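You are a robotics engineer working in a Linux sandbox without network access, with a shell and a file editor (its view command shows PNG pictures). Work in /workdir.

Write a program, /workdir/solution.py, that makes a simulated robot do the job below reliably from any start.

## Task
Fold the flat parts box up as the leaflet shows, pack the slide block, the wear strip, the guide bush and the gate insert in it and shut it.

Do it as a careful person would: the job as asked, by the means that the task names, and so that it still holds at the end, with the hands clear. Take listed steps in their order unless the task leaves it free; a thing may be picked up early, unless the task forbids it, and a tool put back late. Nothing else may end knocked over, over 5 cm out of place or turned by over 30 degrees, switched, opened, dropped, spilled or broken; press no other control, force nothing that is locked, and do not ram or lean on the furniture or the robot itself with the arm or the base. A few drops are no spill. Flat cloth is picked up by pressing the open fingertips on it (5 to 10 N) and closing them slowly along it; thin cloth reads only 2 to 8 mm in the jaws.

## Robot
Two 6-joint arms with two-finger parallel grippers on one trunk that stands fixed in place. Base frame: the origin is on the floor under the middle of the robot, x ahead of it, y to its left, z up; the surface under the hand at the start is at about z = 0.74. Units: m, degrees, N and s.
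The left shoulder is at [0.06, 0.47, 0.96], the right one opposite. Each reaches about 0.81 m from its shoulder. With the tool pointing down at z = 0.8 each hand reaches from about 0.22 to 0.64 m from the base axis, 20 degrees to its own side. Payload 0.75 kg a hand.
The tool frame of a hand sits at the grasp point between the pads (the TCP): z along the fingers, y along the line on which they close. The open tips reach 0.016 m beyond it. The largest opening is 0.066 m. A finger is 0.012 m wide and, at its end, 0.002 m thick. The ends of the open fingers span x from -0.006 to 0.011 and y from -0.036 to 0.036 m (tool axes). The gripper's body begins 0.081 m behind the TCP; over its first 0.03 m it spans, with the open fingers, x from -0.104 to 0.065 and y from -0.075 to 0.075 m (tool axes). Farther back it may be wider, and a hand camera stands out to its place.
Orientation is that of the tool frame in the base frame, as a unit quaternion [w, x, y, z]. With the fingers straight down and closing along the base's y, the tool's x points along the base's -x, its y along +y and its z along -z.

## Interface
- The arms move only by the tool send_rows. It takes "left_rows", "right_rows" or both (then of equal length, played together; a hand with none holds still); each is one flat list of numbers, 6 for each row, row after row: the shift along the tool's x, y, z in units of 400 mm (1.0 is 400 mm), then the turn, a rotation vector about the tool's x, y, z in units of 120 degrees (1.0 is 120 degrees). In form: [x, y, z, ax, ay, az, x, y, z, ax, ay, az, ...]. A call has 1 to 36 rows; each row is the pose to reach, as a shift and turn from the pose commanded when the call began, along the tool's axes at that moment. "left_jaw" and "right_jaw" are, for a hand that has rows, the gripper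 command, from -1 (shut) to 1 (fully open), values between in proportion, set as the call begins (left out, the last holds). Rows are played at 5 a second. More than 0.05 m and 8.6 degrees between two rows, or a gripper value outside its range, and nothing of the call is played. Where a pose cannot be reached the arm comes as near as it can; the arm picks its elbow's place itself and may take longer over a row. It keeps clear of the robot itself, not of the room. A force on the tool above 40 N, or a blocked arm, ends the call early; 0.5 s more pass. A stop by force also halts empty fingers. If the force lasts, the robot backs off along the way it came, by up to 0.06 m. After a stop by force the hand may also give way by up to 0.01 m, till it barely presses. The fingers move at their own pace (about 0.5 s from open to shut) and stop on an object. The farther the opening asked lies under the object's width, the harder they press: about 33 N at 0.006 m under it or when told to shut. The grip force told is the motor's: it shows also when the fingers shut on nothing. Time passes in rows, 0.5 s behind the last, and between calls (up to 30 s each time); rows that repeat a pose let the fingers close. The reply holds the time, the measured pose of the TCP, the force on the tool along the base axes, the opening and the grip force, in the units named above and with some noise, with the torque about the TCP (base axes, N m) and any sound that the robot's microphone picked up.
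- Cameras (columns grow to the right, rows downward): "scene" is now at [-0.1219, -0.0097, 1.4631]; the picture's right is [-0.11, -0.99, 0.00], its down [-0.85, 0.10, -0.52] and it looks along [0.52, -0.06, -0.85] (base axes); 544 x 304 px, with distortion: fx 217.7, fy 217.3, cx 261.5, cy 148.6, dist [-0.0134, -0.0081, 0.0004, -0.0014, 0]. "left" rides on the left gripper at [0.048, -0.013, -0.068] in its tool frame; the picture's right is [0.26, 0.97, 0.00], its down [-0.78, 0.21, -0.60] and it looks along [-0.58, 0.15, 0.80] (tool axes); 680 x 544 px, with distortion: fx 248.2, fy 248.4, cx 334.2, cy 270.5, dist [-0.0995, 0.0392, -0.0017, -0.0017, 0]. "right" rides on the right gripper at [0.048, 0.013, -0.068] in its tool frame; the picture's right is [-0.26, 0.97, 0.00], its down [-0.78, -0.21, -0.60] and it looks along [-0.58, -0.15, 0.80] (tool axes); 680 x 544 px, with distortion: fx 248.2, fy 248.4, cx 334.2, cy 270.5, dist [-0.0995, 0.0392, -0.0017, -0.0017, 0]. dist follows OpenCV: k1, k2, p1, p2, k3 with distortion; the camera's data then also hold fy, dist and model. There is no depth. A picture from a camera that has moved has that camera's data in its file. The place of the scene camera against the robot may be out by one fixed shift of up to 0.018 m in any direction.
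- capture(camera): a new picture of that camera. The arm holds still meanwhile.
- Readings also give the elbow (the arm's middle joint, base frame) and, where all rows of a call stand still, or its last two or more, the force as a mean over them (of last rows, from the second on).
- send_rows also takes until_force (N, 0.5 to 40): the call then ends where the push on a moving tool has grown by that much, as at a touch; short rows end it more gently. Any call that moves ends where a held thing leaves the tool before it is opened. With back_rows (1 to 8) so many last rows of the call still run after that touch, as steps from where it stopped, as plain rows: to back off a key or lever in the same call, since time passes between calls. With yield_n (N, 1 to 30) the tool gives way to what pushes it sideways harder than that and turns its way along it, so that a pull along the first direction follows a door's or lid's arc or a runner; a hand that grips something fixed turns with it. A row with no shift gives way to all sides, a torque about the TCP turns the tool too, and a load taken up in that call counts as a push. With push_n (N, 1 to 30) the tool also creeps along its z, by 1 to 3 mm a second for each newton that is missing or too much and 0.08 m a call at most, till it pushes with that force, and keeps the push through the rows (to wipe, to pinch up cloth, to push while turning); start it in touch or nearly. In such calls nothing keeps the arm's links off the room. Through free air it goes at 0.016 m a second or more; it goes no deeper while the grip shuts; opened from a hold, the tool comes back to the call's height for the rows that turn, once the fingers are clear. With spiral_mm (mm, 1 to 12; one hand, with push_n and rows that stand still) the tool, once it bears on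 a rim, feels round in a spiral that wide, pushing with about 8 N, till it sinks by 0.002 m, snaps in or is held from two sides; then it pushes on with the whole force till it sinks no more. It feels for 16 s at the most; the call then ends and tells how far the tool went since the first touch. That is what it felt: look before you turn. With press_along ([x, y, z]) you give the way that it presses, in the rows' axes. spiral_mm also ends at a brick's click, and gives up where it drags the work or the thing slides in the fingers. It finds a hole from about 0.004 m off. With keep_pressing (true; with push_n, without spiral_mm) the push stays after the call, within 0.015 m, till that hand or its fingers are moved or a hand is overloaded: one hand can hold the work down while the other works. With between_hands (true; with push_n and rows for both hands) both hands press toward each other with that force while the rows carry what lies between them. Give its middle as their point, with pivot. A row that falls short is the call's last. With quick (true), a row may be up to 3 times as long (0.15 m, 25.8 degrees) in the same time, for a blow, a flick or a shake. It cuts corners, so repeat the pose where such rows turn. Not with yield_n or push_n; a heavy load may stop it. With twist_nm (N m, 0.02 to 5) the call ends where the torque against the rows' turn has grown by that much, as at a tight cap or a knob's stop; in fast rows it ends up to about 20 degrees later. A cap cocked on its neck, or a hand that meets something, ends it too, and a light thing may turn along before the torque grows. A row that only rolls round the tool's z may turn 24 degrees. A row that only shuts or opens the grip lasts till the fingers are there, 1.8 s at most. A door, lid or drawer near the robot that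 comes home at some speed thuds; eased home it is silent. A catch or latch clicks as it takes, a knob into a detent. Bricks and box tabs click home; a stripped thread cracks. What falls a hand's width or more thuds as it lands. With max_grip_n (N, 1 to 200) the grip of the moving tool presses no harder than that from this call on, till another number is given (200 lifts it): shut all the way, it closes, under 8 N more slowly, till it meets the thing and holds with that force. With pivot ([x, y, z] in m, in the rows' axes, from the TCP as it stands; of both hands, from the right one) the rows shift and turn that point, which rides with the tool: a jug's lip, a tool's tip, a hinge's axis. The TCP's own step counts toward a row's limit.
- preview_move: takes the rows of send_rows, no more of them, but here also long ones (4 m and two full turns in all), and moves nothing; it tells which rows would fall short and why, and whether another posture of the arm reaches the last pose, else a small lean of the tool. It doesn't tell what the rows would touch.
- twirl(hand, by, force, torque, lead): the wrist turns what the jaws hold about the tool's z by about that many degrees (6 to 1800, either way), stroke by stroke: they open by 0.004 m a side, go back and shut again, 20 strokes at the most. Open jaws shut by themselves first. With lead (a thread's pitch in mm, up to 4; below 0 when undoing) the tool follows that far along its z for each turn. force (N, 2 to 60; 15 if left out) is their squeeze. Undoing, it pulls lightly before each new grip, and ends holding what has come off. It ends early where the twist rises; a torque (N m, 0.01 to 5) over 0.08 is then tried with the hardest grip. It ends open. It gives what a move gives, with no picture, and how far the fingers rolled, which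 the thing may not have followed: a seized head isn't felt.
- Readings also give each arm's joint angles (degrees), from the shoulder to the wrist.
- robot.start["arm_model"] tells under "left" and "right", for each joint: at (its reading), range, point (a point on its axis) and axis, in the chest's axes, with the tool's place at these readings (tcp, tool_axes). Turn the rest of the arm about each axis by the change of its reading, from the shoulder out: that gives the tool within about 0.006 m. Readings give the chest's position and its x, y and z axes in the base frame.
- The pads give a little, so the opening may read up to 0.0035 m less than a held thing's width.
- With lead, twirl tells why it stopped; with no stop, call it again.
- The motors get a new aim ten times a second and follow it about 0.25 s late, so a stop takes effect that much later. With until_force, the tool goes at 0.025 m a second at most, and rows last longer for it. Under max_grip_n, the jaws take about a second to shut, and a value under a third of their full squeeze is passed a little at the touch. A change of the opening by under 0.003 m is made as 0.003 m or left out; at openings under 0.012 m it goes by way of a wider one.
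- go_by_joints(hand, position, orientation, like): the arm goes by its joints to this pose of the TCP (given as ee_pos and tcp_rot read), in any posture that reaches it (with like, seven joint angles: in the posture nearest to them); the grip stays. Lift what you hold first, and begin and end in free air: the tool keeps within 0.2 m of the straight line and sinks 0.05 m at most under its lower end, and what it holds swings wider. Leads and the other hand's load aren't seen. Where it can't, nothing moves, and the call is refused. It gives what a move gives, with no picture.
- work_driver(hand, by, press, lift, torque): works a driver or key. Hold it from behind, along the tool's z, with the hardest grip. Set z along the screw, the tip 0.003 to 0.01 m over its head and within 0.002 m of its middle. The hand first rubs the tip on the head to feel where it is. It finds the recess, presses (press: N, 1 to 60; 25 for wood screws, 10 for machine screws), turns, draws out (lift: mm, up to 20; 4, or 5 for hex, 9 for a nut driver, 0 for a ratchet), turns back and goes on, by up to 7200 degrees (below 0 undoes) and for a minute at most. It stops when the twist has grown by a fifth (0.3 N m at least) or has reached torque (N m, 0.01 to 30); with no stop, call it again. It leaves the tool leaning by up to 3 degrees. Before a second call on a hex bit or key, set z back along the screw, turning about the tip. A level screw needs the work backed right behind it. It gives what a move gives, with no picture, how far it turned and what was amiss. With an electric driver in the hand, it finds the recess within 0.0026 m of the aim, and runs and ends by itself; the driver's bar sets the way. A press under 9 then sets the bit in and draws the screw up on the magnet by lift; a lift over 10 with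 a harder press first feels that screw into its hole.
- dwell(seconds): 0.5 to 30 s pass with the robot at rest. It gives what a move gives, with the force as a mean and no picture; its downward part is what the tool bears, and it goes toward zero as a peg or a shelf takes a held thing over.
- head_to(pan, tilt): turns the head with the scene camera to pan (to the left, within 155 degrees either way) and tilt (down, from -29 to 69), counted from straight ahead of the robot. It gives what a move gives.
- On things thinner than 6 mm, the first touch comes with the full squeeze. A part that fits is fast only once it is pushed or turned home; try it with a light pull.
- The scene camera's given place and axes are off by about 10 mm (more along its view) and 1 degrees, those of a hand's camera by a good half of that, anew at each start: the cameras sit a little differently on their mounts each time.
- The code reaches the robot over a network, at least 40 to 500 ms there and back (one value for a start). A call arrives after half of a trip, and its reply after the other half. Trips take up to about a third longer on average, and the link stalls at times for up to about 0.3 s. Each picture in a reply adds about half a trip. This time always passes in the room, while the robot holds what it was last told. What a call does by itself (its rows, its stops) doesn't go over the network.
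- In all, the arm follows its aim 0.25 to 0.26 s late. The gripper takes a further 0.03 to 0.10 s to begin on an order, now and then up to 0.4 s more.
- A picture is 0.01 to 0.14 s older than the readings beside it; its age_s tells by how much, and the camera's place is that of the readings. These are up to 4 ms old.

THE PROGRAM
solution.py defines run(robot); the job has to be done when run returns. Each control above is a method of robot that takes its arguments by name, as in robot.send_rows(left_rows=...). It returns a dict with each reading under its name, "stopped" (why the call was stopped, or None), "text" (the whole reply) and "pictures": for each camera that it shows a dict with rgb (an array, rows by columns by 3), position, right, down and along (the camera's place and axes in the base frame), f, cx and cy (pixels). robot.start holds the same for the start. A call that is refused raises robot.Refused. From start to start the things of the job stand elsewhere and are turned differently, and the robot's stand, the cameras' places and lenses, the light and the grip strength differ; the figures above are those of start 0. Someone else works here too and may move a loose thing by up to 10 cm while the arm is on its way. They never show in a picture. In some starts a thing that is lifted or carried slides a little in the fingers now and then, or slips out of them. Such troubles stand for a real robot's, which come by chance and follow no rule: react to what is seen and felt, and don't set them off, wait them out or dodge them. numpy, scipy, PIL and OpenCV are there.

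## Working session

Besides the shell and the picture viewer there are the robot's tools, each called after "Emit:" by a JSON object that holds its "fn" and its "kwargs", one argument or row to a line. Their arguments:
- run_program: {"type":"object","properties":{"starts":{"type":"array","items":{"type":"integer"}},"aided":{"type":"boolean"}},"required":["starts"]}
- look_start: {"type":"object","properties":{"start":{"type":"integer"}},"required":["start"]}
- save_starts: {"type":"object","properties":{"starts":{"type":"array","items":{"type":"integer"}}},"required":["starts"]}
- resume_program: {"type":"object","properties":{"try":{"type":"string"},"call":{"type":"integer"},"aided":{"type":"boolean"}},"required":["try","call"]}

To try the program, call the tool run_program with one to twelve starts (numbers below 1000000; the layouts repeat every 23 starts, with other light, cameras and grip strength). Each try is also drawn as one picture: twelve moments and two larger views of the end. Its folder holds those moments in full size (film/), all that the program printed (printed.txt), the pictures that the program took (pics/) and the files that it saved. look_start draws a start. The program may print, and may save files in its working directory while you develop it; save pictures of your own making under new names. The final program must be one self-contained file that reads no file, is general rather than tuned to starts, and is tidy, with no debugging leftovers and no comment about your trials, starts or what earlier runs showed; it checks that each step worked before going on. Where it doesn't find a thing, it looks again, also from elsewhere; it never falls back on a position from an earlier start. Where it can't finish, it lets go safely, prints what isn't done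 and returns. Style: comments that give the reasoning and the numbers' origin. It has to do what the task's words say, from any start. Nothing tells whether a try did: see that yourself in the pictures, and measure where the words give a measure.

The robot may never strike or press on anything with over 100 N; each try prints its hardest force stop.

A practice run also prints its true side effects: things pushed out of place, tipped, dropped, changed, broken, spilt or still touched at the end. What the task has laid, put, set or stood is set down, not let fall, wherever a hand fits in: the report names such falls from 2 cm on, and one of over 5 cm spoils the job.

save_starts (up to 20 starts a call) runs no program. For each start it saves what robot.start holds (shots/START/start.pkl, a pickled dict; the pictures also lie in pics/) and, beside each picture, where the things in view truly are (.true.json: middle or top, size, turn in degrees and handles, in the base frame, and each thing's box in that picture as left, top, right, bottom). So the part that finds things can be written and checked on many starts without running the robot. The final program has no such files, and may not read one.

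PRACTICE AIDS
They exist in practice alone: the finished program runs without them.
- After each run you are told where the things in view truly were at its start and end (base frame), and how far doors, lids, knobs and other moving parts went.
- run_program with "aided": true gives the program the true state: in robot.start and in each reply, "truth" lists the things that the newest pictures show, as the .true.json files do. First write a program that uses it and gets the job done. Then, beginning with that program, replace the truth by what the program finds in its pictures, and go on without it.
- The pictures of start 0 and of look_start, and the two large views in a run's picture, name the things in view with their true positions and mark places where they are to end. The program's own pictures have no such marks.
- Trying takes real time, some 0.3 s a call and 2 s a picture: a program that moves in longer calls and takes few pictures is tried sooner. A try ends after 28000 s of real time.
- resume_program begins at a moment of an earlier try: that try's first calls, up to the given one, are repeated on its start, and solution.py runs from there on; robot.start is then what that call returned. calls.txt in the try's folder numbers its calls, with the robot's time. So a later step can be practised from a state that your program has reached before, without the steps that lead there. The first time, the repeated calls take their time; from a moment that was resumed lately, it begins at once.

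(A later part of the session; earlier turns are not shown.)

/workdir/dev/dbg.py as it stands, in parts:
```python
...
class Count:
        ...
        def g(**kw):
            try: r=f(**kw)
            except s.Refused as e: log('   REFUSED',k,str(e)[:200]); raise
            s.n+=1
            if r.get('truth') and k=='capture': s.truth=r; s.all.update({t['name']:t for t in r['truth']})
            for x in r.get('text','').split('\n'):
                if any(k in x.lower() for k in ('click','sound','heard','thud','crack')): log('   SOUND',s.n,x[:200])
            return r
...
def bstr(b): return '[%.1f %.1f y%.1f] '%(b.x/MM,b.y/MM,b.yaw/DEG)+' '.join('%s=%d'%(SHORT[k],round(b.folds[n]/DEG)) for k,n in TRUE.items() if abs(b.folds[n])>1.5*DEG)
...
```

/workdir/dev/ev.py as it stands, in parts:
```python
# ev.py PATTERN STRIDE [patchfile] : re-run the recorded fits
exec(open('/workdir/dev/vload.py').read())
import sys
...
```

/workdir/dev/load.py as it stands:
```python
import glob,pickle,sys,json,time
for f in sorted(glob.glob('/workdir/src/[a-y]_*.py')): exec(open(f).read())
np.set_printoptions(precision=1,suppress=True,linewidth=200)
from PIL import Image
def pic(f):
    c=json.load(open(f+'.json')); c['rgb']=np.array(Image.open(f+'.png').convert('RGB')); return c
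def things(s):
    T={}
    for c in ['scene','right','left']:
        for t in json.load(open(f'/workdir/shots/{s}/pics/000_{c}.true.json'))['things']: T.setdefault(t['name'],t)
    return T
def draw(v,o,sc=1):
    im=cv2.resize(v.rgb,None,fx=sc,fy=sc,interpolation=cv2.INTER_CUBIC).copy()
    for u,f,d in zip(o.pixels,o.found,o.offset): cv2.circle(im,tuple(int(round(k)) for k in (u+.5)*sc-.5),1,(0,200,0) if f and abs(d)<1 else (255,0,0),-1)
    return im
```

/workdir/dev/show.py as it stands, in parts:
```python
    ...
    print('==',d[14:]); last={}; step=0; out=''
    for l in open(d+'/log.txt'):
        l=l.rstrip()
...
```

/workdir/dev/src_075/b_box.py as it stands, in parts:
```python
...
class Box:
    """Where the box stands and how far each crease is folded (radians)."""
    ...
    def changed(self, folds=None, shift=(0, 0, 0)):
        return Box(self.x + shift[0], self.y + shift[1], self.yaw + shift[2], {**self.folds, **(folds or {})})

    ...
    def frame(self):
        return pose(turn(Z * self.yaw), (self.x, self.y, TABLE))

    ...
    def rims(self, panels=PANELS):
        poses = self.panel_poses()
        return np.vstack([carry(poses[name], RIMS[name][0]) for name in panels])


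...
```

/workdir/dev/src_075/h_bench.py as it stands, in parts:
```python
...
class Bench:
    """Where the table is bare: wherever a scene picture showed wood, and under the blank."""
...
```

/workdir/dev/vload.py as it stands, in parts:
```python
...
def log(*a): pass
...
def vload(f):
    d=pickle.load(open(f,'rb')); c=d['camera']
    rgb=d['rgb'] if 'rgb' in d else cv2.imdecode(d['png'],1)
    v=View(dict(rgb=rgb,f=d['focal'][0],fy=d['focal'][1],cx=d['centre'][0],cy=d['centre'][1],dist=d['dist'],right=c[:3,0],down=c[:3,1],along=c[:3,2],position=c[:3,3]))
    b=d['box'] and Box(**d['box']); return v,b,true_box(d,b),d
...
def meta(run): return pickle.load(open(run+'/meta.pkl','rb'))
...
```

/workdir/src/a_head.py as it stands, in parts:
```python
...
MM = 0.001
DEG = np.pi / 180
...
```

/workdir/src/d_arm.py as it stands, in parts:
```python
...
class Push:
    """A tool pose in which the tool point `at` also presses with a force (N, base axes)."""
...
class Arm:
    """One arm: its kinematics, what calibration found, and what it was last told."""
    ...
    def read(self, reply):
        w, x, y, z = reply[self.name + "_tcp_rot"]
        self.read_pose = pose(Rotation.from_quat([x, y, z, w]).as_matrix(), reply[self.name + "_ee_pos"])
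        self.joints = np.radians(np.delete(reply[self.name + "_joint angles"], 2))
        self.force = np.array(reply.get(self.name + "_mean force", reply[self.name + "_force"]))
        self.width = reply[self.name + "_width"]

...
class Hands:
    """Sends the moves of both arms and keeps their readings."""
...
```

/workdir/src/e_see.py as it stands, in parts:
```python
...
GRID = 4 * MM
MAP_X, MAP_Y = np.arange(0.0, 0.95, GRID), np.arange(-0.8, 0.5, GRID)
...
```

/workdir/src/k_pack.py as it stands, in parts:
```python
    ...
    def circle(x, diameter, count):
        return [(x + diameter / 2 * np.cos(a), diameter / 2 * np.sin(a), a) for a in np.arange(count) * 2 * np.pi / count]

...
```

```bash
cd /workdir && cat dev/dbg.py | cut -c1-260
```

```text
import pickle, time, json, base64, zlib, traceback
np.set_printoptions(precision=1,suppress=True,linewidth=200)
LOG=open('log.txt','w')
def log(*a,**k): print(*a,file=LOG,**k); LOG.flush()
SHORT={'right side':'RS','left side':'LS','back wall':'BW','front wall':'FW','wall top':'WT','inner wall':'IW','right back ear':'RBE','left back ear':'LBE','right front ear':'RFE','left front ear':'LFE','lid':'LID','lid flap':'FLAP','right lid wing':'RW','left
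TRUE={'right side':'right side','left side':'left side','back wall':'back','front wall':'front','wall top':'top','inner wall':'inner','right back ear':'right back ear','left back ear':'left back ear','right front ear':'right front ear','left front ear':'left f
ABB={TRUE[k]:v for k,v in SHORT.items()}
def tstr(r):
    o=[]
    T={t['name'].replace('flat parts box','').strip():t for t in r.get('truth') or []}
    if '' in T: t=T['']; o.append('[%.0f %.0f %.0f y%d t%s]'%(*(np.array(t['centre'])*1000),t['yaw'],t['tilt']))
    o+=['%s=%d'%(SHORT[n],round(T[n]['now'])) for n in SHORT if n in T and abs(T[n]['now'])>1.5]
    return ' '.join(o)
def true_box(r,old=None):
    T={t['name'].replace('flat parts box','').strip():t for t in r.get('truth') or []}
    if '' not in T: return old
    t=T['']; yaw=t['yaw']*DEG
    f=dict(old.folds) if old else {}
    f.update({TRUE[n]:t['now']*DEG for n,t in T.items() if n in TRUE})
    return Box(T['']['centre'][0],T['']['centre'][1],yaw,f)
class Count:
    def __init__(s,r,n=0): s.r=r; s.n=n; s.start=r.start; s.Refused=r.Refused; s.truth=r.start; s.all={}; s.aided=bool(r.start.get('truth'))
    def __getattr__(s,k):
        f=getattr(s.r,k)
        def g(**kw):
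            try: r=f(**kw)
            except s.Refused as e: log('   REFUSED',k,str(e)[:200]); raise
            s.n+=1
            if r.get('truth') and k=='capture': s.truth=r; s.all.update({t['name']:t for t in r['truth']})
            for x in r.get('text','').split('\n'):
                if any(k in x.lower() for k in ('click','sound','heard','thud','crack')): log('   SOUND',s.n,x[:200])
            return r
        return g
def inbox(box,p): return carry(inverse(box.frame),p)/MM
def fing(a,box,side=-1): return 'B%s A%s w%.1f'%(inbox(box,carry(a.tool,finger(-side,a.width)))[1:],inbox(box,carry(a.tool,finger(side,a.width)))[1:],a.width/MM)
def bstr(b): return '[%.1f %.1f y%.1f] '%(b.x/MM,b.y/MM,b.yaw/DEG)+' '.join('%s=%d'%(SHORT[k],round(b.folds[n]/DEG)) for k,n in TRUE.items() if abs(b.folds[n])>1.5*DEG)
def bdict(b): return b and dict(x=b.x,y=b.y,yaw=b.yaw,folds=dict(b.folds))
META=[]; FITS=[]; JOB=[None]
def keep(H,v,cam):
    v.n=H.robot.n; cv2.imwrite('v%04d.jpg'%v.n,v.rgb[...,::-1],[cv2.IMWRITE_JPEG_QUALITY,94,cv2.IMWRITE_JPEG_SAMPLING_FACTOR,cv2.IMWRITE_JPEG_SAMPLING_FACTOR_444])
    META.append(dict(n=v.n,cam=cam,focal=v.focal,centre=v.centre,dist=v.dist,camera=v.camera,truth=H.robot.truth.get('truth'),box=JOB[0] and bdict(JOB[0].box)))
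def dump(job): pickle.dump(dict(views=META,fits=FITS,off=getattr(job,'off',None)),open('meta.pkl','wb'))
VERBOSE=[False]; PEEK=[True]; LAST=None; CK={}
def peek(H,arm):
    if not (H.robot.aided and PEEK[0]): return ''
    H.robot.capture(camera=arm.name); return tstr(H.robot.truth)
def tips(f,what):
    a=f.arm; o=[]
    for sd in (-f.side,f.side):
        p=carry(a.tool,finger(sd,a.width))-f.pin; o.append('(%.1f %.1f)'%((p@f.out-f.inset)/MM,(p[2]+CARD)/MM))
    log('    .',what,'A',o[0],'B',o[1],'w %.1f g %.1f'%(a.width/MM,f.hands.reply[a.name+'_grasp_force']),a.force,peek(f.hands,a) if VERBOSE[0] else '')
def calibrated(job):
    t=true_box(job.hands.robot.truth)
    job.off=np.array([job.box.x-t.x,job.box.y-t.y,0]) if t else np.zeros(3); log('OFF',job.off/MM,'scene err',job.scene_error[:3,3]/MM,rotvec_of(job.scene_error[:3,:3])/DEG)
def judged(job,box,outcomes,least):
    R=job.hands.robot; t=true_box(dict(truth=list(R.all.values())),box) if R.aided else None
    unsure=outcomes[0]
    FITS.append(dict(views=[v.n for v in job.views[-3:] if hasattr(v,'n')],prior=bdict(job.box),unsure=unsure,outcomes=outcomes,got=bdict(box),fit=box.fit,true=bdict(t)))
    doubt=' doubt %.1f'%(box.doubt/DEG) if unsure else ''
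    if t is None or t is box: log('  seen',R.n,'fit %.2f'%box.fit+doubt,'|',bstr(box) if unsure else bstr(box).split(']')[0]+']'); return box
    t=t.changed(shift=job.off); e=np.array([box.x-t.x,box.y-t.y])/MM; de={n:(box.folds[n]-t.folds[n])/DEG for n in CREASES}
    bad=np.hypot(*e)>12 or abs(wrap(box.yaw-t.yaw))>4*DEG or max(map(abs,de.values()))>10
    log('  seen',R.n,'fit %.2f'%box.fit+doubt,'err %.0f %.0f %.0f'%(*e,wrap(box.yaw-t.yaw)/DEG),' '.join('%s%+d'%(ABB[n],d) for n,d in de.items() if abs(d)>3.5),'WRONG' if bad else '','|',bstr(t) if unsure or bad else bstr(t).split(']')[0]+']')
    return box
def news(r): return ' / '.join(x for x in r['text'].split('\n') if x and not x.startswith(('left_','right_','time:','chest ','head pan','left joints allow','right joints allow')))[:230]
def checkpoint(job,what):
    H=job.hands; k=[w for w,_ in job.steps()].index(what); log('STEP',k,what,'call',H.robot.n,'t=%.0f'%H.reply['time'],'real %.0f'%(time.time()-T0))
    if job.bench is None: return
    d=dict(step=k,n=H.robot.n,key=np.r_[H.left.joints,H.right.joints],arms=[{**vars(a),'goal':vars(a.goal)} for a in H.arms],box=bdict(job.box),bare=np.packbits(job.bench.distance>0),
           more={k:v for k,v in vars(job).items() if k not in ('hands','box','bench','views')},all=H.robot.all)
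    open('step%02d.ck'%k,'wb').write(zlib.compress(pickle.dumps(d))); dump(job)
T0=time.time()
def begin(job,robot):
    JOB[0]=job; H=job.hands; H.robot=Count(robot)
    if robot.start['time']<1: return job,0
    key=np.r_[H.left.joints,H.right.joints]
    d=min((pickle.loads(zlib.decompress(base64.b64decode(c))) for c in CK.values()),key=lambda d:np.abs(d['key']-key).max()); log('resumed, key off %.2f deg'%(np.abs(d['key']-key).max()/DEG))
    H.robot.n=d['n']; H.robot.all=d['all']
    for a,v in zip(H.arms,d['arms']): vars(a).update(v); a.goal=Push(**v['goal'])
    vars(job).update(d['more']); job.box=Box(**d['box']); job.bench=Bench.__new__(Bench)
    bare=np.unpackbits(d['bare'])[:len(MAP_X)*len(MAP_Y)].reshape(len(MAP_X),-1)
    job.bench.distance=(cv2.distanceTransform(bare,cv2.DIST_L2,5)-cv2.distanceTransform(1-bare,cv2.DIST_L2,5))*GRID
    job.views=[H.look(H.right)]
    return job,d['step']
def finish(job,left):
    H=job.hands; H.robot.capture(camera='scene'); log('END','DONE' if not left else 'FAILED','t=%.0f'%H.reply['time'],'real %.0f'%(time.time()-T0),tstr(H.robot.truth)); dump(job)
def hand_gap(H):
    (a,ra),(b,rb)=[hand_balls(x.tool,x.width) for x in H.arms]
    return (np.linalg.norm(a[:,None]-b,axis=2)-ra[:,None]-rb).min()
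def parted(job,seen):
    A=job.hands.robot.all; o=[]
    for n,T in seen.items():
        e='' if n not in A else ' e%.0f z%.0f'%(np.linalg.norm((T[:3,3]-job.off-A[n]['centre'])[:2])/MM,(T[2,3]-A[n]['centre'][2])/MM)
        o.append('%s %.2f [%.0f %.0f %.0f]%s'%(n.split()[1],scores[n],*inbox(job.box,T[:3,3]),e))
    log('  parts',job.hands.robot.n,' | '.join(o))
```

```bash
cd /workdir && cat dev/vload.py | cut -c1-200; cat > dev/bench.py <<'EOF'
exec(open('/workdir/dev/vload.py').read())
import sys,zlib,pickle
def ck(run,k):
    d=pickle.loads(zlib.decompress(open('/workdir/runs/%s/step%02d.ck'%(run,k),'rb').read()))
    H=Hands.__new__(Hands); H.left,H.right=H.arms=Arm('left'),Arm('right')
    for a,v in zip(H.arms,d['arms']): vars(a).update(v); a.goal=Push(**v['goal'])
    B=Bench.__new__(Bench); bare=np.unpackbits(d['bare'])[:len(MAP_X)*len(MAP_Y)].reshape(len(MAP_X),-1)
    B.distance=(cv2.distanceTransform(bare,cv2.DIST_L2,5)-cv2.distanceTransform(1-bare,cv2.DIST_L2,5))*GRID
    return H,Box(**d['box']),B,d
def draw(B,boxes,k=2):
    im=np.repeat(((B.distance>0)*150+60).astype(np.uint8)[...,None],3,2); im=cv2.resize(im,None,fx=k,fy=k,interpolation=cv2.INTER_NEAREST)
    for b,c in zip(boxes,[(0,0,255),(255,0,0),(0,160,0)]):
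        for p in b.rims(): cv2.circle(im,(int((p[1]-MAP_Y[0])/GRID*k),int((p[0]-MAP_X[0])/GRID*k)),1,c,-1)
    return im[::-1,::-1].copy()
EOF
cat > /tmp/a.py <<'EOF'
exec(open('/workdir/dev/bench.py').read())
ims=[]
for run,k in (('076_start31',13),('076_start39',8),('076_start33',13)):
    H,box,B,d=ck(run,k); print(run,bstr(box),GRID,MAP_X[[0,-1]],MAP_Y[[0,-1]],[a.zero_errors/DEG for a in H.arms])
    ims.append(draw(B,[box if k!=8 else Box(.345,-.17,-88*DEG,box.folds)],1))
cv2.imwrite('/tmp/m.png',np.hstack(ims))
EOF
python3 /tmp/a.py
```

```text
exec(open('/workdir/dev/load.py').read())
import os
def log(*a): pass
_d=open('/workdir/dev/dbg.py').read().replace("LOG=open('log.txt','w')","LOG=open('/dev/null','w')"); exec(_d)
def vload(f):
    d=pickle.load(open(f,'rb')); c=d['camera']
    rgb=d['rgb'] if 'rgb' in d else cv2.imdecode(d['png'],1)
    v=View(dict(rgb=rgb,f=d['focal'][0],fy=d['focal'][1],cx=d['centre'][0],cy=d['centre'][1],dist=d['dist'],right=c[:3,0],down=c[:3,1],along=c[:3,2],position=c[:3,3]))
    b=d['box'] and Box(**d['box']); return v,b,true_box(d,b),d
def rview(run,m):
    c=m['camera']; rgb=cv2.imread(f"{run}/v{m['n']:04d}.jpg")[...,::-1].copy()
    v=View(dict(rgb=rgb,f=m['focal'][0],fy=m['focal'][1],cx=m['centre'][0],cy=m['centre'][1],dist=m['dist'],right=c[:3,0],down=c[:3,1],along=c[:3,2],position=c[:3,3])); v.n=m['n']; return v
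def meta(run): return pickle.load(open(run+'/meta.pkl','rb'))
def overlay(v,box,k=1):
    im=cv2.resize(v.rgb,None,fx=k,fy=k,interpolation=cv2.INTER_CUBIC); o=Outline(v,box); o.snap(2)
    for p,f,d in zip(o.pixels,o.found,o.offset): cv2.circle(im,tuple(int(a) for a in (p+.5)*k),1,(0,255,0) if f and abs(d)<1.2 else (255,0,0),-1)
    return im
def save(f,im): cv2.imwrite(f,im[...,::-1])
def fitcases(pattern):
    import glob
    for run in sorted(glob.glob('/workdir/runs/'+pattern)):
        M=meta(run); V={m['n']:m for m in M['views']}
        for f in M['fits']:
            if f['true'] and f['views']: yield run,f,(lambda run=run,f=f,V=V:[rview(run,V[n]) for n in f['views']]),Box(**f['prior']),Box(**f['got']),Box(**f['true']).changed(shift=M['off'])
076_start31 [316.4 -158.6 y-169.9] RS=89 LS=88 BW=34 FW=89 WT=81 IW=101 RBE=85 LBE=86 RFE=90 LFE=90 FLAP=57 RW=90 LW=95 0.004 [0.  0.9] [-0.8  0.5] [array([ 0.8,  0.4, -0.6,  0.8, -2.9,  2.3]), array([ 0.9,  0.1,  0.1, -4.8,  0.8, -0.9])]
076_start39 [367.2 -252.0 y-148.8] RS=82 LS=87 IW=73 RBE=83 LBE=84 RFE=81 LFE=85 0.004 [0.  0.9] [-0.8  0.5] [array([ 1.2,  0.3, -0.1, -3.4, -1.2,  2.9]), array([-0.6,  0.2, -0.5,  2.4, -0.3,  0.6])]
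076_start33 [330.9 -138.1 y-160.9] RS=89 LS=89 BW=30 FW=90 WT=81 IW=100 RBE=85 LBE=86 RFE=90 LFE=90 FLAP=57 RW=95 LW=93 0.004 [0.  0.9] [-0.8  0.5] [array([-2.6, -0.3, -0.4,  6.8,  1.6,  1.4]), array([ 0.2, -0.1,  0.2, -1.2, -0.7,  4.7])]
```

View /tmp/m.png

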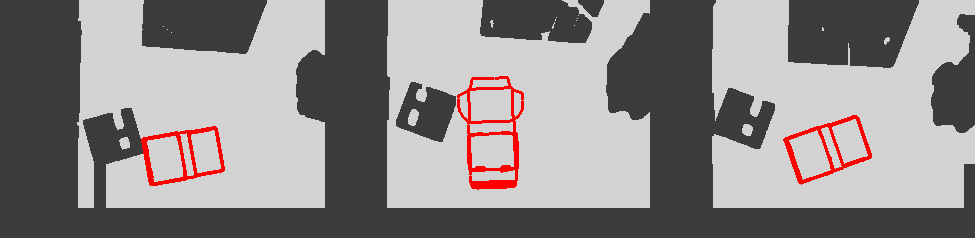

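```bash
cd /workdir && cat src/g_follow.py; sed -n 1,75p src/e_see.py; cat src/f_survey.py | sed -n 1,35p
```

```text
def refine(views, box, free, reaches=(8, 5, 3, 2), panels=PANELS, unsure=()):
    """Fit the box's place and the named creases to the white borders in the views."""
    spread = np.r_[10 * MM, 10 * MM, 4 * DEG, [(8 if n in unsure else 2) * DEG for n in free],
                   np.tile([0.7 * MM] * 3 + [0.25 * DEG] * 3, len(views))]
    x = np.zeros(len(spread))

    def unpack(x):
        folds = {name: box.folds[name] + change for name, change in zip(free, x[3:])}
        return box.changed(folds, x[:3]), [c @ nudge(n) for c, n in zip(cameras, x[3 + len(free):].reshape(-1, 6))]

    def misfits(x):
        moved, nudged = unpack(x)
        poses = moved.panel_poses()
        return np.concatenate([o.misfit(poses, c) for o, c in zip(outlines, nudged)])

    cameras = [view.camera for view in views]
    for reach in reaches:
        moved, nudged = unpack(x)
        outlines = [Outline(view, moved, camera, panels) for view, camera in zip(views, nudged)]
        for outline in outlines:
            outline.snap(reach)
        for _ in range(2):
            # Neighbouring border points share their errors, so each counts as a 2 px measurement.
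            weights = 0.5 / np.hypot(1, misfits(x) * 3 / reach)
            x, covariance = least_squares(lambda x: np.r_[misfits(x) * weights, x / spread], x, 1)
    moved, _ = unpack(x)
    good = np.concatenate([o.found for o in outlines]) & (np.abs(misfits(x)) < 1.2)
    # A newest picture that disagrees with older ones means that the box has been moved in between.
    newest = good[len(good) - len(outlines[-1].found):]
    moved.fit = min(good.mean(), newest.mean() + 0.15 if len(newest) > 40 else 1) if len(good) > 40 else 0.0
    moved.support = good.sum() - 1.5 * (~good).sum()
    moved.doubt = max([np.sqrt(covariance[3 + k, 3 + k]) for k, name in enumerate(free) if name in unsure], default=0)
    moved.outlines = outlines  #DBG
    return moved


def border_score(view, outline, pixels, width):
    """Sum of the steps in brightness across supposed borders."""
    level = view.log_pale[width]
    step = view.sample(level, pixels - width * outline.normals) - view.sample(level, pixels + width * outline.normals)
    return np.sum(np.clip(step, -0.4, 0.4) * view.shows(pixels))


def follow(views, box, outcome, slack):
    """Find the box again near where it was. An outcome gives, for the creases that have changed, degrees or a range of them."""
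    unsure = {name: angles for name, angles in outcome.items() if isinstance(angles, tuple)}
    box = box.changed({name: angle * DEG for name, angle in outcome.items() if name not in unsure})
    known = [n for n in PANELS if not any(n in family(name) for name in unsure)]
    outlines = [Outline(view, box, panels=known) for view in views]

    def place_score(shift):
        move = box.changed(shift=shift).frame @ inverse(box.frame)
        return sum(border_score(v, o, v.project(carry(move, o.points)), 4) for v, o in zip(views, outlines))

    shifts = np.arange(-slack, slack + MM, 4 * MM)
    turns = np.arange(-slack, slack + MM, 5 * MM) * 6
    box = box.changed(shift=max(((dx, dy, da) for dx in shifts for dy in shifts for da in turns), key=place_score))
    box = refine(views, box, [], (8, 5, 3), panels=known)

    def likeliest(start, name, count):
        """The angles at which the panel's borders show best. Borders that should show and do not count against."""
        trials = [start.changed({name: angle * DEG}) for angle in range(unsure[name][0], unsure[name][1] + 1, 2)]
        outlines = [[Outline(view, trial, panels=family(name)) for view in views] for trial in trials]
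        score = np.array([sum(border_score(o.view, o, o.pixels, 2) - 0.05 * len(o.pixels) for o in each) for each in outlines])
        peaks = [k for k in np.argsort(-score) if score[k] >= score[max(k - 2, 0):k + 3].max()]
        return [trials[k] for k in peaks[:count]]

    trials = [box]
    for name in unsure:
        trials = [trial for start in trials for trial in likeliest(start, name, 4 if len(trials) == 1 else 1)]
    free = [n for n in CREASES if n in unsure or abs(box.folds[n]) > 3 * DEG]
    return max((refine(views, trial, free, (4, 3, 2), unsure=unsure) for trial in trials), key=lambda fitted: fitted.support)
# ---------------------------------------------------------------- finding and following the box
GRID = 4 * MM
MAP_X, MAP_Y = np.arange(0.0, 0.95, GRID), np.arange(-0.8, 0.5, GRID)


def top_view(view, image, height=TABLE):
    """An image of a view laid onto a level plane (rows along x, columns along y), and where it is valid."""
    gx, gy = np.meshgrid(MAP_X, MAP_Y, indexing="ij")
    pixels = view.project(np.stack([gx, gy, 0 * gx + height], -1))
    u = pixels.astype(np.float32)
    return cv2.remap(image, u[..., 0], u[..., 1], cv2.INTER_LINEAR), view.shows(pixels)


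def paleness(view):
    """Top view of how much less yellow than the table's wood each place is: 0 wood, 1 card."""
    rgb, valid = top_view(view, view.rgb.astype(np.float32))
    tint = np.log((rgb[..., 2] + 5) / (rgb[..., 0] + 5))
    middle = valid & (np.abs(MAP_X - 0.48) < 0.2)[:, None] & (np.abs(MAP_Y + 0.2) < 0.35)
    wood, card = np.percentile(tint[middle], [20, 85])
    return (tint - wood) / (card - wood), rgb, valid


def shadows(box, eye):
    """The panels' outlines as they fall on the table seen from a point."""
    poses = box.panel_poses()
    corners = [carry(poses[name], np.insert(piece, 2, 0, 1) * MM) for name in PANELS for piece in PANELS[name][3]]
    return [(eye + (c - eye) * (TABLE - eye[2]) / (c[:, 2:] - eye[2]))[:, :2] for c in corners]


def filled(outlines, origin, shape):
    """Outlines filled on a grid of map cells whose first lies at the origin."""
    image = np.zeros(shape, np.uint8)
    for outline in outlines:
        cv2.fillPoly(image, [np.round((outline - origin)[:, ::-1] / GRID * 16).astype(np.int32)], 1, shift=4)
    return image


def search_box(view, box, bench=None):
    """Search a scene picture for the place where the box's outline holds most card, and a band round it least."""
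    pale, rgb, valid = paleness(view)
    evidence = (np.clip(4 * (pale - 0.5), -1, 1) * valid).astype(np.float32)
    # The room's floor, the kit board and the leaflet at the table's far side are as pale as the card.
    if bench is None:
        evidence[valid & (rgb[..., 2] < 0.62 * np.percentile(rgb[..., 2][valid], 97))] = -1
        evidence[MAP_X > FAR_LIMIT + 0.05] = -1
    else:
        evidence[bench.distance < 5 * MM] = 0
    # Partly folded, the box looks much the same from both ends; but nothing turns it that far by chance.
    swing = 180 if bench is None else 60
    best, band = (-np.inf,), np.ones((11, 11), np.uint8)
    for change in np.radians(np.arange(-swing, swing, 3)):
        outlines = shadows(box.changed(shift=(0, 0, change)), view.camera[:3, 3])
        inside = filled(outlines, np.array([box.x, box.y]) - 90 * GRID, (181, 181))
        template = 2.0 * inside - cv2.dilate(inside, band)
        template[cv2.erode(inside, band) > 0] = 0.3
        fit = cv2.filter2D(evidence, -1, template.astype(np.float32), borderType=cv2.BORDER_CONSTANT)
        i, j = np.unravel_index(fit.argmax(), fit.shape)
        best = max(best, (fit[i, j] / np.abs(template).sum(), MAP_X[i], MAP_Y[j], box.yaw + change))
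    log('   search %.2f' % best[0])  #DBG
    return Box(*best[1:], box.folds) if best[0] > 0.2 else None


def align_camera(view, box, slack, spread):
    """Correct a view's camera so that the box's borders fit; returns how many do, and the covariance.

    A coarse search over shifts of up to `slack` on the table comes first, as the blank has many
    parallel edges that a local fit could confuse."""
    outline = Outline(view, box)
    if len(outline.local) < 40:
        return 0, None

    def contrast(shift):
        return border_score(view, outline, view.project(carry(box.changed(shift=shift).frame, outline.local)), 4)

    shifts = np.arange(-slack, slack + MM, 5 * MM)
# ---------------------------------------------------------------- looking round and calibrating
DOWN = axes(-Z, Y)
PARK = {"left": placed([0.30, 0.33, 1.03], DOWN), "right": placed([0.31, -0.42, 1.03], DOWN)}
# Beyond this the upright leaflet may stand; no hand needs to go so far.
FAR_LIMIT = 0.64


def aimed(arm, target, R, distance, offset):
    """Tool pose whose camera has the target in the upper half of its picture, `offset` from the tool's z.

    The fingers hide much of the lower half."""
    return placed(target - R @ turn(-Y * offset) @ Z * distance, R, arm.mount[:3, 3])


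def good_viewpoint(arm, T, height):
    corners = carry(T, np.vstack([BODY, TIP]))
    if arm.ease(T) < 10 * DEG or corners[:, 2].min() < TABLE + height or corners[:, 0].max() > FAR_LIMIT:
        return False
    q = arm.solve(T)
    return abs(q[3]) < 65 * DEG and abs(q[5]) < 140 * DEG


def overview(arm, target, along, distance, earlier):
    """A near-by pose that looks down on the target, the picture's width along a direction, from elsewhere than before."""
    def merit(T):
        parallax = min([np.linalg.norm((T @ arm.mount)[:2, 3] - view.camera[:2, 3]) for view in earlier] + [0.12])
        return parallax / 0.02 - 12 * (1 + T[2, 2]) - np.abs(arm.solve(T) - arm.aim_joints).max() - 6 * (1 - abs((T @ arm.mount)[:3, 0] @ along))

    away = (target - arm.shoulder) * [1, 1, 0]
    target = np.clip(target - unit(away) * max(np.linalg.norm(away) - 0.62, 0), [NEAR_LIMIT, -1, 0], [FAR_LIMIT - 0.05, 1, 1])
    choice = [aimed(arm, target, leaning(tilt * DEG, heading(azimuth), heading(roll)), distance, 12 * DEG)
              for tilt in (0, 15, 30) for azimuth in np.radians(np.arange(0, 360, 45 if tilt else 360))
              for roll in np.radians(np.arange(0, 360, 20))]
    choice = [T for T in choice if good_viewpoint(arm, T, 0.16)]
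    if not choice:
```

```bash
cd /workdir && cat src/i_fold.py
```

```text
# ---------------------------------------------------------------- folding with one hand
HOVER = 0.11


class Fork:
    """One finger pins the card beside a crease while the other prises up the flat panel beyond it.

    The blank weighs too little to stay put against a crease, so something must hold it down."""

    def __init__(self, hands, arm, box, name, along):
        self.hands, self.arm = hands, arm
        poses = box.panel_poses()
        parent = poses[PANELS[name][0]]
        point, axis = crease_line(name)
        self.out = parent[:3, :3] @ PANELS[name][1]
        # The front wall is taken by the fold of its hem, since the hem itself stands up by then.
        edge = carry(poses["top"], crease_line("inner")[0]) if name == "front" else carry(poses[name], point + PANELS[name][1] * panel_length(name))
        reach = (edge - carry(parent, point)) @ self.out + CARD / 2 * np.sin(box.folds[name])
        self.inset = min(OPEN - 3.5 * MM - reach, 20 * MM)
        self.span = self.inset + reach
        self.overhang = edge[2] - TABLE + 12 * MM if name == "front" else None
        self.start = self.pin = carry(parent, point + np.abs(axis) * along + Z * CARD / 2) - self.out * self.inset
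        self.flat = -CARD / OPEN   # the tilt with one finger on the card and one on the table
        self.ease, self.side = max((arm.path_ease([self.goal(tilt, OPEN, side=side).T for tilt in np.radians([0, 15, 30, 44])]), side)
                                   for side in (1, -1))
        if min(self.pin[0], edge[0] + (self.pin - carry(parent, point))[0]) < NEAR_LIMIT - 0.01:
            self.ease = min(self.ease, 0)
        self.hover = raised(self.goal(0, OPEN).T, HOVER)

    def goal(self, tilt, opening, press=0, other=0, side=None):
        """The line of the jaws rises by tilt; the pinning finger presses with `press`, the other with `other`."""
        side = side or self.side
        R = axes(self.out * np.sin(tilt) - Z * np.cos(tilt), side * (self.out * np.cos(tilt) + Z * np.sin(tilt)))
        heel = 2 * MM * (tilt > 0)   # a tilted fingertip stands on the outer edge of its 2 mm end
        at = finger(-side, opening + 2 * heel)
        centre = at + (finger(side, opening) - at) * other / max(press + other, 1)
        return Push(placed(self.pin - self.out * heel, R, at), -Z * (press + other), centre)

    def land(self, press):
        hands, arm = self.hands, self.arm
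        T = self.goal(self.flat, OPEN).T
        if self.overhang:
            outside = pose(None, self.out * 18 * MM) @ T
            hands.move(arm, raised(outside, 70 * MM), raised(outside, self.overhang), step=15 * MM, jaw=OPEN)
        else:
            hands.move(arm, raised(T, 50 * MM), step=25 * MM, jaw=OPEN)
        hands.move(arm, raised(T, 6 * MM), step=15 * MM)
        hands.settle(arm)
        hands.play(arm, [T, self.goal(self.flat, OPEN, press / 2, 2), self.goal(self.flat, OPEN, press, 3)])

    def prise(self, span, squeeze, press, tilts, shove):
        """Squeeze the panel's edge toward the pin and tilt the hand: friction takes the edge along.

        The hand also shoves inward. Dragged the other way, the blank would load only the pin."""
        def goal(tilt, other=0):
            push = self.goal(tilt, span, press * (1 - 0.3 * tilt), other)
            push.force -= self.out * min(shove / self.arm.give(push, self.out), 6)
            return push

        self.hands.play(self.arm, [goal(self.flat, 3)] * 3, span - 18 * MM, max_grip_n=squeeze)
        tips(self, 'squeezed (span %.1f)' % (span / MM))  #DBG
        for part in tilts:
            span = self.arm.width
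            self.hands.play(self.arm, [goal(tilt) for tilt in np.radians(part)])
            tips(self, 'tilted')  #DBG

    def slid(self):
        """How far the pinning finger, and the blank under it, has slid."""
        return (carry(self.arm.tool, finger(-self.side, self.arm.width)) - self.start) * [1, 1, 0]

    def lower(self, tilt, press):
        """Let the panel go and put the free finger back on the table; the blank stays where it has slid to."""
        self.pin = self.pin - self.arm.lag(finger(-self.side, self.arm.width)) * [1, 1, 0]
        # Opening the jaws of a steeply tilted hand would drive the pinning finger into the table.
        self.hands.play(self.arm, [self.goal(t, self.arm.width, press) for t in np.linspace(tilt, 16 * DEG, 4)])
        self.hands.play(self.arm, [self.goal(t, OPEN, press) for t in np.linspace(14 * DEG, self.flat, 4)], OPEN)

    def pump(self):
        """Two strokes: the first breaks the crease, the second gets under the edge that then stands up."""
        self.land(18)
        self.prise(self.span, 10, 19, [(-1, 1, 3, 5, 7.5, 10), range(13, 38, 3)], 38 * MM)
        self.lower(37 * DEG, 10)
        self.prise(self.span - 2 * MM, 7, 15, [range(2, 43, 4)], 19 * MM)

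    def leave(self):
        """Open the jaws with the pinning finger kept in place, so that the panel springs back unhindered."""
        arm = self.arm
        T = placed(carry(arm.tool, finger(-self.side, arm.width)) + Z * 3 * MM, arm.aim[:3, :3], finger(-self.side))
        self.hands.move(arm, T, step=12 * MM, jaw=OPEN, max_grip_n=FULL_GRIP)
        self.hands.move(arm, raised(backed(T, 25 * MM), 25 * MM), raised(self.goal(0, OPEN).T, HOVER), step=20 * MM)


class Grip:
    """A panel held by its faces. Turning it presses its parent onto the table, which gives the counter-force."""

    def __init__(self, hands, arm, name, tips, inward, states, sides=(1, -1)):
        """The fingers point along `inward` and end at `tips`, both given in the flat blank."""
        self.hands, self.arm, self.name, self.box = hands, arm, name, states[0]
        self.slant = np.eye(4)   # how the hand departs from the box's true shape, to put a load on it
        poses = [box.panel_poses()[name] for box in states]
        seats = [placed(tips, axes(inward, side * Z)) for side in sides]
        self.ease, self.seat = max(((arm.path_ease([backed(poses[0] @ seat, 35 * MM)] + [T @ seat for T in poses]), seat) for seat in seats),
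                                   key=lambda pair: pair[0])
        self.hover = backed(self.tool(self.box), 30 * MM)
        self.hover = raised(self.hover, max(TABLE + 0.1 - carry(self.hover, TIP)[2], 30 * MM))

    def tool(self, box):
        return self.slant @ box.panel_poses()[self.name] @ self.seat

    def take(self, box, opening, T=None):
        self.box, T = box, self.tool(box) if T is None else T
        self.hands.move(self.arm, raised(backed(T, 35 * MM), 20 * MM), step=25 * MM, jaw=opening, max_grip_n=FULL_GRIP)
        self.hands.move(self.arm, backed(T, 30 * MM))
        self.hands.settle(self.arm)
        self.hands.move(self.arm, T)
        self.hands.set_jaws(self.arm, 0)
        log('   grip %.1f' % (self.arm.width / MM), self.arm.lag() / MM, end='')  #DBG

    def check(self):
        """Card in the jaws reads 1.8 mm, as the pads give; shut on nothing they read 0."""
        if not 0.8 * MM < self.arm.width < 6 * MM:
            raise Mishap(f"the {self.name} is not in the jaws")

    def scoop(self, box, held):
        """Take a panel that stands flatter than the hand can lean: the squeeze brings it up to the state `held`."""
        angle = np.arcsin(-self.tool(held)[2, 2])
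        point, out = crease_line(self.name)[0], PANELS[self.name][1]
        along = carry(self.seat, TIP) - point
        along -= out * np.dot(along, out)
        crossing = carry(box.panel_poses()[self.name], point + along + out * (panel_length(self.name) - 11 * MM))
        T = placed(crossing, self.tool(held)[:3, :3], TIP - Z * 10 * MM)
        T = backed(T, max(TABLE + 3 * MM + 15 * MM * np.cos(angle) - carry(T, TIP)[2], 0) / np.sin(angle))
        self.take(held, 30 * MM, T)
        # The squeeze can bring the panel upright only as the hand rises.
        self.box = self.box.changed(shift=(carry(T, TIP) - carry(self.tool(self.box), TIP)) * [1, 1, 0])
        self.hands.move(self.arm, self.tool(self.box), step=4 * MM)
        log('   risen %.1f' % (self.arm.width / MM), self.arm.lag() / MM)  #DBG
        self.check()

    def bring(self, box, press=0, step=10 * MM):
        n = max(len(line(self.tool(self.box), self.tool(box), step)), int(abs(box.folds[self.name] - self.box.folds[self.name]) / (6 * DEG)))
        # Where the arm is stiff, half a millimetre of error would use up a newton; so the aim also goes a little lower.
        path = [Push(raised(self.tool(blend(self.box, box, k / n)), -0.1 * MM * press), -Z * press) for k in range(n + 1)]
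        self.box = box
        self.hands.play(self.arm, path)

    def bend(self, degrees, press=3):
        self.bring(self.box.changed({self.name: degrees * DEG}), press)

    def take_higher(self, by):
        """Grip again nearer the edge. The panel must stand at rest, or it would lift the box with the finger."""
        self.hands.play(self.arm, [self.tool(self.box)] * 2, 26 * MM)
        self.seat = backed(self.seat, by)
        self.hands.move(self.arm, self.tool(self.box))
        self.hands.set_jaws(self.arm, 0)
        self.check()

    def flatten(self, stages):
        """Beyond 136 degrees the hand cannot lean with the panel; the upper finger presses it on alone.

        A stage is the jaws' opening (mm) and rows of the panel's angle, the hand's lean and the force."""
        upper = -1 if self.seat[2, 1] > 0 else 1
        spot = carry(self.seat, TIP) - Z * CARD / 2

        def goal(opening, angle, lean, force):
            R = self.tool(self.box.changed({self.name: (90 + lean) * DEG}))[:3, :3]
            at = finger(upper, max(opening * MM, CARD))
            point = carry(self.box.changed({self.name: angle * DEG}).panel_poses()[self.name], spot)
            return Push(placed(point, R, at), -Z * force, at)

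        try:
            for opening, rows in stages:
                self.hands.play(self.arm, [goal(opening, *row) for row in rows], opening * MM)
        except Mishap:
            pass   # stopped by force, the panel has been pressed as far as it goes
        log('   flatten', opening, peek(self.hands, self.arm), self.arm.force, self.arm.lag(self.arm.goal.at) / MM)  #DBG
        angle, lean, force = rows[-1]
        self.hands.play(self.arm, [goal(opening, a, min(lean, a - 90), force * max(a - 140, 0) / (angle - 140) / 2)
                                   for a in np.arange(angle, 90, -8)])
        self.hands.move(self.arm, raised(self.arm.aim, 70 * MM), step=20 * MM)

    def release(self, opening):
        T = self.tool(self.box)
        self.hands.play(self.arm, [T] * 2, opening)
        self.hands.move(self.arm, backed(T, 40 * MM), raised(backed(T, 40 * MM), 40 * MM), step=20 * MM)


# A crease springs back to 0.6 of what it was bent beyond 15 degrees, so only a panel pressed nearly
# flat stays upright. The sides' ears meet the walls at 150 degrees; the wings can go to 176.
PRESS_DOWN = [(0, [(140, 46, 6), (144, 46, 10), (146, 46, 12)]), (13, [(148, 46, 12), (148, 46, 12), (150, 40, 14), (151, 40, 16)])]
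PRESS_FLAT = [PRESS_DOWN[0], (13, [(149, 46, 12), (152, 40, 12)]), (20, [(156, 32, 13), (162, 24, 13)]),
              (26, [(167, 15, 13), (172, 8, 14), (176, 5, 15), (176, 5, 15)])]


def edge_grip(hands, arm, name, along, states, depth=22 * MM):
    point, axis = crease_line(name)
    out = PANELS[name][1]
    return Grip(hands, arm, name, point + np.abs(axis) * along + out * (panel_length(name) - depth), -out, states)


def ear_grip(hands, arm, box, name):
    """From above, on the upright side's ear, with ease to roll it in by 165 degrees."""
    side = PANELS[name][0]
    up = PANELS[side][1]
    states = [box.changed({side: 86 * DEG, name: angle}) for angle in np.linspace(box.folds[name], 165 * DEG, 5)]
    return Grip(hands, arm, name, crease_line(name)[0] + PANELS[name][1] * 34 * MM + up * 126 * MM, -up, states)


class Drag:
    """The fingertips press on a flat wing or ear and slide the blank: rubber grips card better than card does wood."""
    PRESS = 12

    def __init__(self, hands, arm, states):
        self.hands, self.arm = hands, arm
        few = states[:-1:3] + states[-1:]

        def merit(seat):
            path = [state.frame @ seat for state in few]
            ease, points = arm.path_ease(path), np.array(path)[:, :3, 3]
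            # Fingertips twist on the card unless they travel some 0.25 m for each radian that it is to turn.
            lacking = 0.25 * np.abs(wrap(np.diff([state.yaw for state in few]))) - np.linalg.norm(np.diff(points, axis=0), axis=1)
            return -9 if ease < 0 else (min(ease, 12 * DEG) - 4 * lacking.clip(0).sum() - 5 * max(NEAR_LIMIT - points[:, 0].min(), 0)
                                        - 0.02 * np.abs(arm.solve(path[0]) - arm.aim_joints).max())

        spots = [(sign * 107, 205) for sign in SIDES.values()]
        spots += [(sign * 116, y) for side, sign in SIDES.items() for y in (-96, 94) if states[0].folds[side + " side"] < 5 * DEG]
        self.seat = max((placed(np.r_[np.array(spot) * MM, CARD], axes(-Z, heading(roll)))
                         for spot in spots for roll in np.radians(np.arange(0, 360, 30))), key=merit)
        self.hover = raised(states[0].frame @ self.seat, HOVER)
        log('   drag', carry(self.seat, TIP)[:2] / MM, '%.2f' % merit(self.seat))  #DBG

    def run(self, states):
        hands, arm = self.hands, self.arm
        path = [states[0].frame @ self.seat]
        for state in states[1:]:
            path += line(path[-1], state.frame @ self.seat, 14 * MM)
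        hands.move(arm, raised(path[0], 6 * MM), step=20 * MM, jaw=20 * MM)
        hands.settle(arm)
        pulls = [Push(T, self.PRESS * (0.3 * unit(T[:3, 3] - last[:3, 3]) - Z)) for last, T in zip(path, path[1:])]
        hands.play(arm, [Push(path[0], -Z * share * self.PRESS) for share in (0, 0.5, 1)] + pulls
                   + [Push(path[-1], -Z * share * self.PRESS) for share in (1, 0.5, 0)])
        hands.move(arm, raised(path[-1], 10 * MM), raised(path[-1], HOVER), step=20 * MM)


class Tow:
    """Once a side stands up, it is the handle by which the box is slid."""

    def __init__(self, hands, arm, states):
        def grip(name):
            lifted = {name: min(states[0].folds[name] + 10 * DEG, 88 * DEG)}
            return edge_grip(hands, arm, name, 0, [state.changed(lifted) for state in states[::3] + states[-1:]])

        self.held = max((grip(name) for name in upright_sides(states[0])), key=lambda grip: grip.ease)
        self.hover = raised(self.held.tool(self.held.box), 80 * MM)

    def run(self, states):
        held = self.held
        states = [state.changed({held.name: held.box.folds[held.name]}) for state in states]
        held.take(states[0], 44 * MM)
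        held.check()
        held.hands.play(held.arm, [Push(held.tool(state), -Z) for state in states])
        held.box = states[-1]
        held.release(44 * MM)


def upright_sides(box):
    return [side + " side" for side in SIDES if box.folds[side + " side"] > 55 * DEG]
```

```bash
cd /workdir && cat > /tmp/a.py <<'EOF'
exec(open('/workdir/dev/vload.py').read())
import glob,re
for run in sorted(glob.glob('runs/07[56]_*')):
    M=meta(run); o=[]
    for f in M['fits']:
        p=Box(**f['prior'])
        if abs(p.folds['left side']/DEG-92)<0.01 or abs(p.folds['left side']/DEG-80)<0.01:
            t=Box(**f['true']).changed(shift=M['off']); g=Box(**f['got'])
            e=lambda b:(t.frame[:3,:3].T@(b.frame[:3,3]-t.frame[:3,3]))[1]/MM
            o.append('FW%d:%.0f>%.0f(%.2f,%+.0f)'%(p.folds['front']/DEG,e(p),e(g),f['fit'],(g.folds['front']-t.folds['front'])/DEG))
    L=open(run+'/log.txt').read()
    s=L[L.find('STEP 8'):]; m=re.search(r'RS=(\d+) LS=(\d+)',s)
    print(run[5:],m and m.groups(),' '.join(o))
EOF
python3 /tmp/a.py; python3 dev/show.py 76:39 1 3 | cut -c1-170
```

```text
075_start1 ('85', '83') FW20:-1>-1(0.92,+3) FW80:-8>-0(0.83,+2) FW53:-1>-2(0.84,+2) FW80:-3>-0(0.79,+0)
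075_start10 ('83', '82') FW20:2>0(0.92,+3) FW80:-11>-1(0.87,+4) FW52:-1>-1(0.85,+1) FW80:-2>1(0.78,-5) FW52:1>-1(0.84,+2) FW80:-3>-1(0.81,-5)
075_start15 ('84', '84') FW20:-0>0(0.95,+3) FW80:-7>1(0.84,+2) FW53:-0>-1(0.85,+2) FW80:-3>6(0.77,-3)
075_start17 ('83', '83') FW25:-0>-1(0.93,+2) FW80:-7>1(0.77,+1)
075_start19 ('82', '84') FW24:0>-0(0.96,+2) FW80:-7>-1(0.76,+3) FW49:-0>-1(0.90,+2) FW80:-3>1(0.74,-2) FW89:7>1(0.90,-0)
075_start20 ('82', '83') FW22:-1>-1(0.92,+3) FW80:-10>-2(0.87,+3) FW46:-1>-1(0.87,+2) FW80:-4>3(0.79,-3)
075_start22 ('82', '82') FW24:-1>-1(0.95,+3) FW80:-9>-1(0.84,+3)
075_start4 ('83', '83') FW23:-1>-1(0.94,+3) FW80:-9>-3(0.82,+2) FW48:-0>-1(0.92,+1) FW80:-4>-3(0.82,-3)
075_start5 ('82', '81') FW25:-3>-1(0.95,+3) FW80:-9>-2(0.80,+4) FW44:-1>-1(0.89,+2) FW80:-3>-2(0.68,-5)
075_start6 ('83', '84') FW20:-0>-0(0.95,+2) FW80:-9>1(0.73,+3) FW43:-1>-1(0.90,+2) FW80:-4>3(0.79,-1)
075_start7 ('82', '84') FW24:-1>-0(0.96,+3) FW80:-7>-2(0.82,+1)
075_start9 ('82', '83') FW20:-0>0(0.97,+2) FW80:-6>2(0.76,-0)
076_start23 ('81', '83') FW24:-1>-1(0.98,+3) FW44:-9>-1(0.93,+3) FW83:-3>1(0.84,+0)
076_start25 ('82', '84') FW20:-1>-1(0.98,+3) FW44:-9>-1(0.97,+2) FW83:-4>-2(0.86,+2)
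076_start26 ('82', '84') FW31:-1>-0(0.99,+3) FW44:-8>-1(0.78,+3) FW83:-4>2(0.76,+0)
076_start31 ('82', '81') FW24:0>1(0.97,+3) FW44:-7>0(0.94,+3) FW83:-2>-1(0.83,+1)
076_start33 ('82', '83') FW21:2>-0(0.97,+3) FW44:-9>-1(0.95,+3) FW83:-2>1(0.78,+1)
076_start34 ('83', '86') FW26:-2>-2(0.99,+3) FW44:-7>-2(0.89,+3) FW83:-4>-3(0.78,-0) FW53:-2>-1(0.92,+2) FW83:-3>-2(0.82,-2) FW54:-2>-2(0.90,+2) FW83:-3>-3(0.79,-2) FW54:-2>-2(0.93,+2) FW83:-5>-3(0.82,-3)
076_start35 ('82', '83') FW19:-1>0(0.99,+3) FW44:-7>0(0.95,+3) FW83:-1>4(0.78,+0)
076_start36 ('81', '81') FW24:1>-1(0.97,+3) FW44:-10>-1(0.94,+2) FW83:-3>2(0.77,-0)
076_start37 ('82', '84') FW22:-1>-1(0.98,+3) FW44:-7>-1(0.91,+2) FW83:-3>3(0.74,-1)
076_start39 ('82', '85') FW25:1>0(0.98,+3) FW44:1>0(0.91,+2) FW83:0>4(0.72,-4) FW52:1>-1(0.98,+2) FW83:0>-2(0.86,-6) FW53:-1>-2(0.91,+2) FW83:0>6(0.70,-6) FW83:-8>1(0.92,+0) FW52:-0>-1(0.99,+2) FW83:-1>-2(0.89,-5)
076_start41 ('82', '82') FW21:-1>-1(0.99,+3) FW44:-8>-5(0.63,-8) FW83:-10>-1(0.73,+4)
076_start44 ('82', '85') FW24:-1>-0(0.99,+3) FW44:-6>-0(0.96,+3) FW83:-2>0(0.81,-1)
== 076_start39
STEP 1 raise the right side call 68 t=106 real 198
 slide to [335 -300 y-66]
 drag [107. 205.] -0.45
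 STOP 1, the hardest at 40 N / stopped in row 28 (right hand): the force on the tool passed its limit at 40 N ; 
 MISHAP stopped in row 28 (right hand): the force on the tool passed its limit at 40 N ; 
 seen 84 fit 0.03 err 51 17 -42 WRONG | [451 -253 y-169]
 seen 87 fit 0.06 err 82 -11 -36 WRONG | [451 -253 y-169]
 seen 96 fit 0.07 err 81 -11 -36 WRONG | [451 -253 y-169]
 seen 96 fit 0.07 err 81 -11 -36 WRONG | [451 -253 y-169]
 search 0.91
 slide to [335 -300 y-66]
 drag [-107. 205.] -0.26
 seen 120 fit 0.06 err 47 -106 34 WRONG | [264 -184 y-100]
 seen 123 fit 0.04 err 37 -133 47 WRONG | [264 -184 y-100]
 seen 132 fit 0.07 err 50 -90 37 WRONG | [264 -184 y-100]
 seen 132 fit 0.07 err 50 -90 37 WRONG | [264 -184 y-100]
 search 0.54
 slide to [335 -300 y-66]
 route room -39 of -39
 drag [116. 94.] 0.15
 route room -39 of -39
 pump right side
 seen 177 fit 0.96 doubt 1 err 1 -0 -0 | [327 -251 y-75] RS=20
 bend right side
 grip 7.3 [2.2 0.9 1.1] risen 3.0 [1.3 -2.4 -2.2]
 STOP 2, the hardest at 40 N / stopped in row 4 (right hand): the force on the tool passed its limit at 40 N ; 
 MISHAP stopped in row 4 (right hand): the force on the tool passed its limit at 40 N ; 
 seen 194 fit 0.22 doubt 2 err 3 -26 7 RS+42 RFE+4 RBE-20 WRONG | [330 -234 y-76] RS=48
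 seen 197 fit 0.92 doubt 1 err 0 -1 -0 | [330 -234 y-76]
 slide to [335 -300 y-66] RS
 drag [-116. 94.] 0.19
 bend right side
 grip 2.9 [2. -1.6 -0.5] risen 2.0 [1.5 -1.9 -0.4]
 flatten 13 [324 -295 741 y-72 t0] RS=148 RBE=-23 RFE=-23 [4 -3 28] [3 -0 1]
 seen 237 fit 0.94 doubt 0 err 1 -1 0 | [325 -280 y-72] RS=81 RBE=-9 RFE=-9
STEP 2 raise the left side call 237 t=401 real 708
 pump left side
 seen 257 fit 0.98 doubt 0 err -0 -0 0 | [349 -311 y-66] LS=28
 bend left side
 grip 8.3 [0.9 0.3 -1.4] risen 2.1 [-2.3 2. -1.5]
 flatten 13 [345 -300 741 y-65 t0] LS=150 LBE=-28 LFE=-28 [0 7 26] [-0 2 -0]
 seen 282 fit 0.96 doubt 1 err 0 -0 -0 | [352 -306 y-64] LS=85 LBE=-13 LFE=-13
STEP 3 turn the right front ear in call 282 t=476 real 856
 ear right front ear
 grip 2.0 [1.4 -0.6 -0.5][370 -313 742 y-72 t1] RS=88 RFE=37 [-0.6 0.2 -0.4]
 [370 -315 742 y-71 t0] RS=92 RFE=101 [0 -0 0]
 [371 -315 741 y-71 t0] RFE=154 [-1 -1 -2]
 seen 303 fit 0.94 doubt 0 err -0 -1 -0 | [376 -308 y-73] RS=83 RFE=82
```

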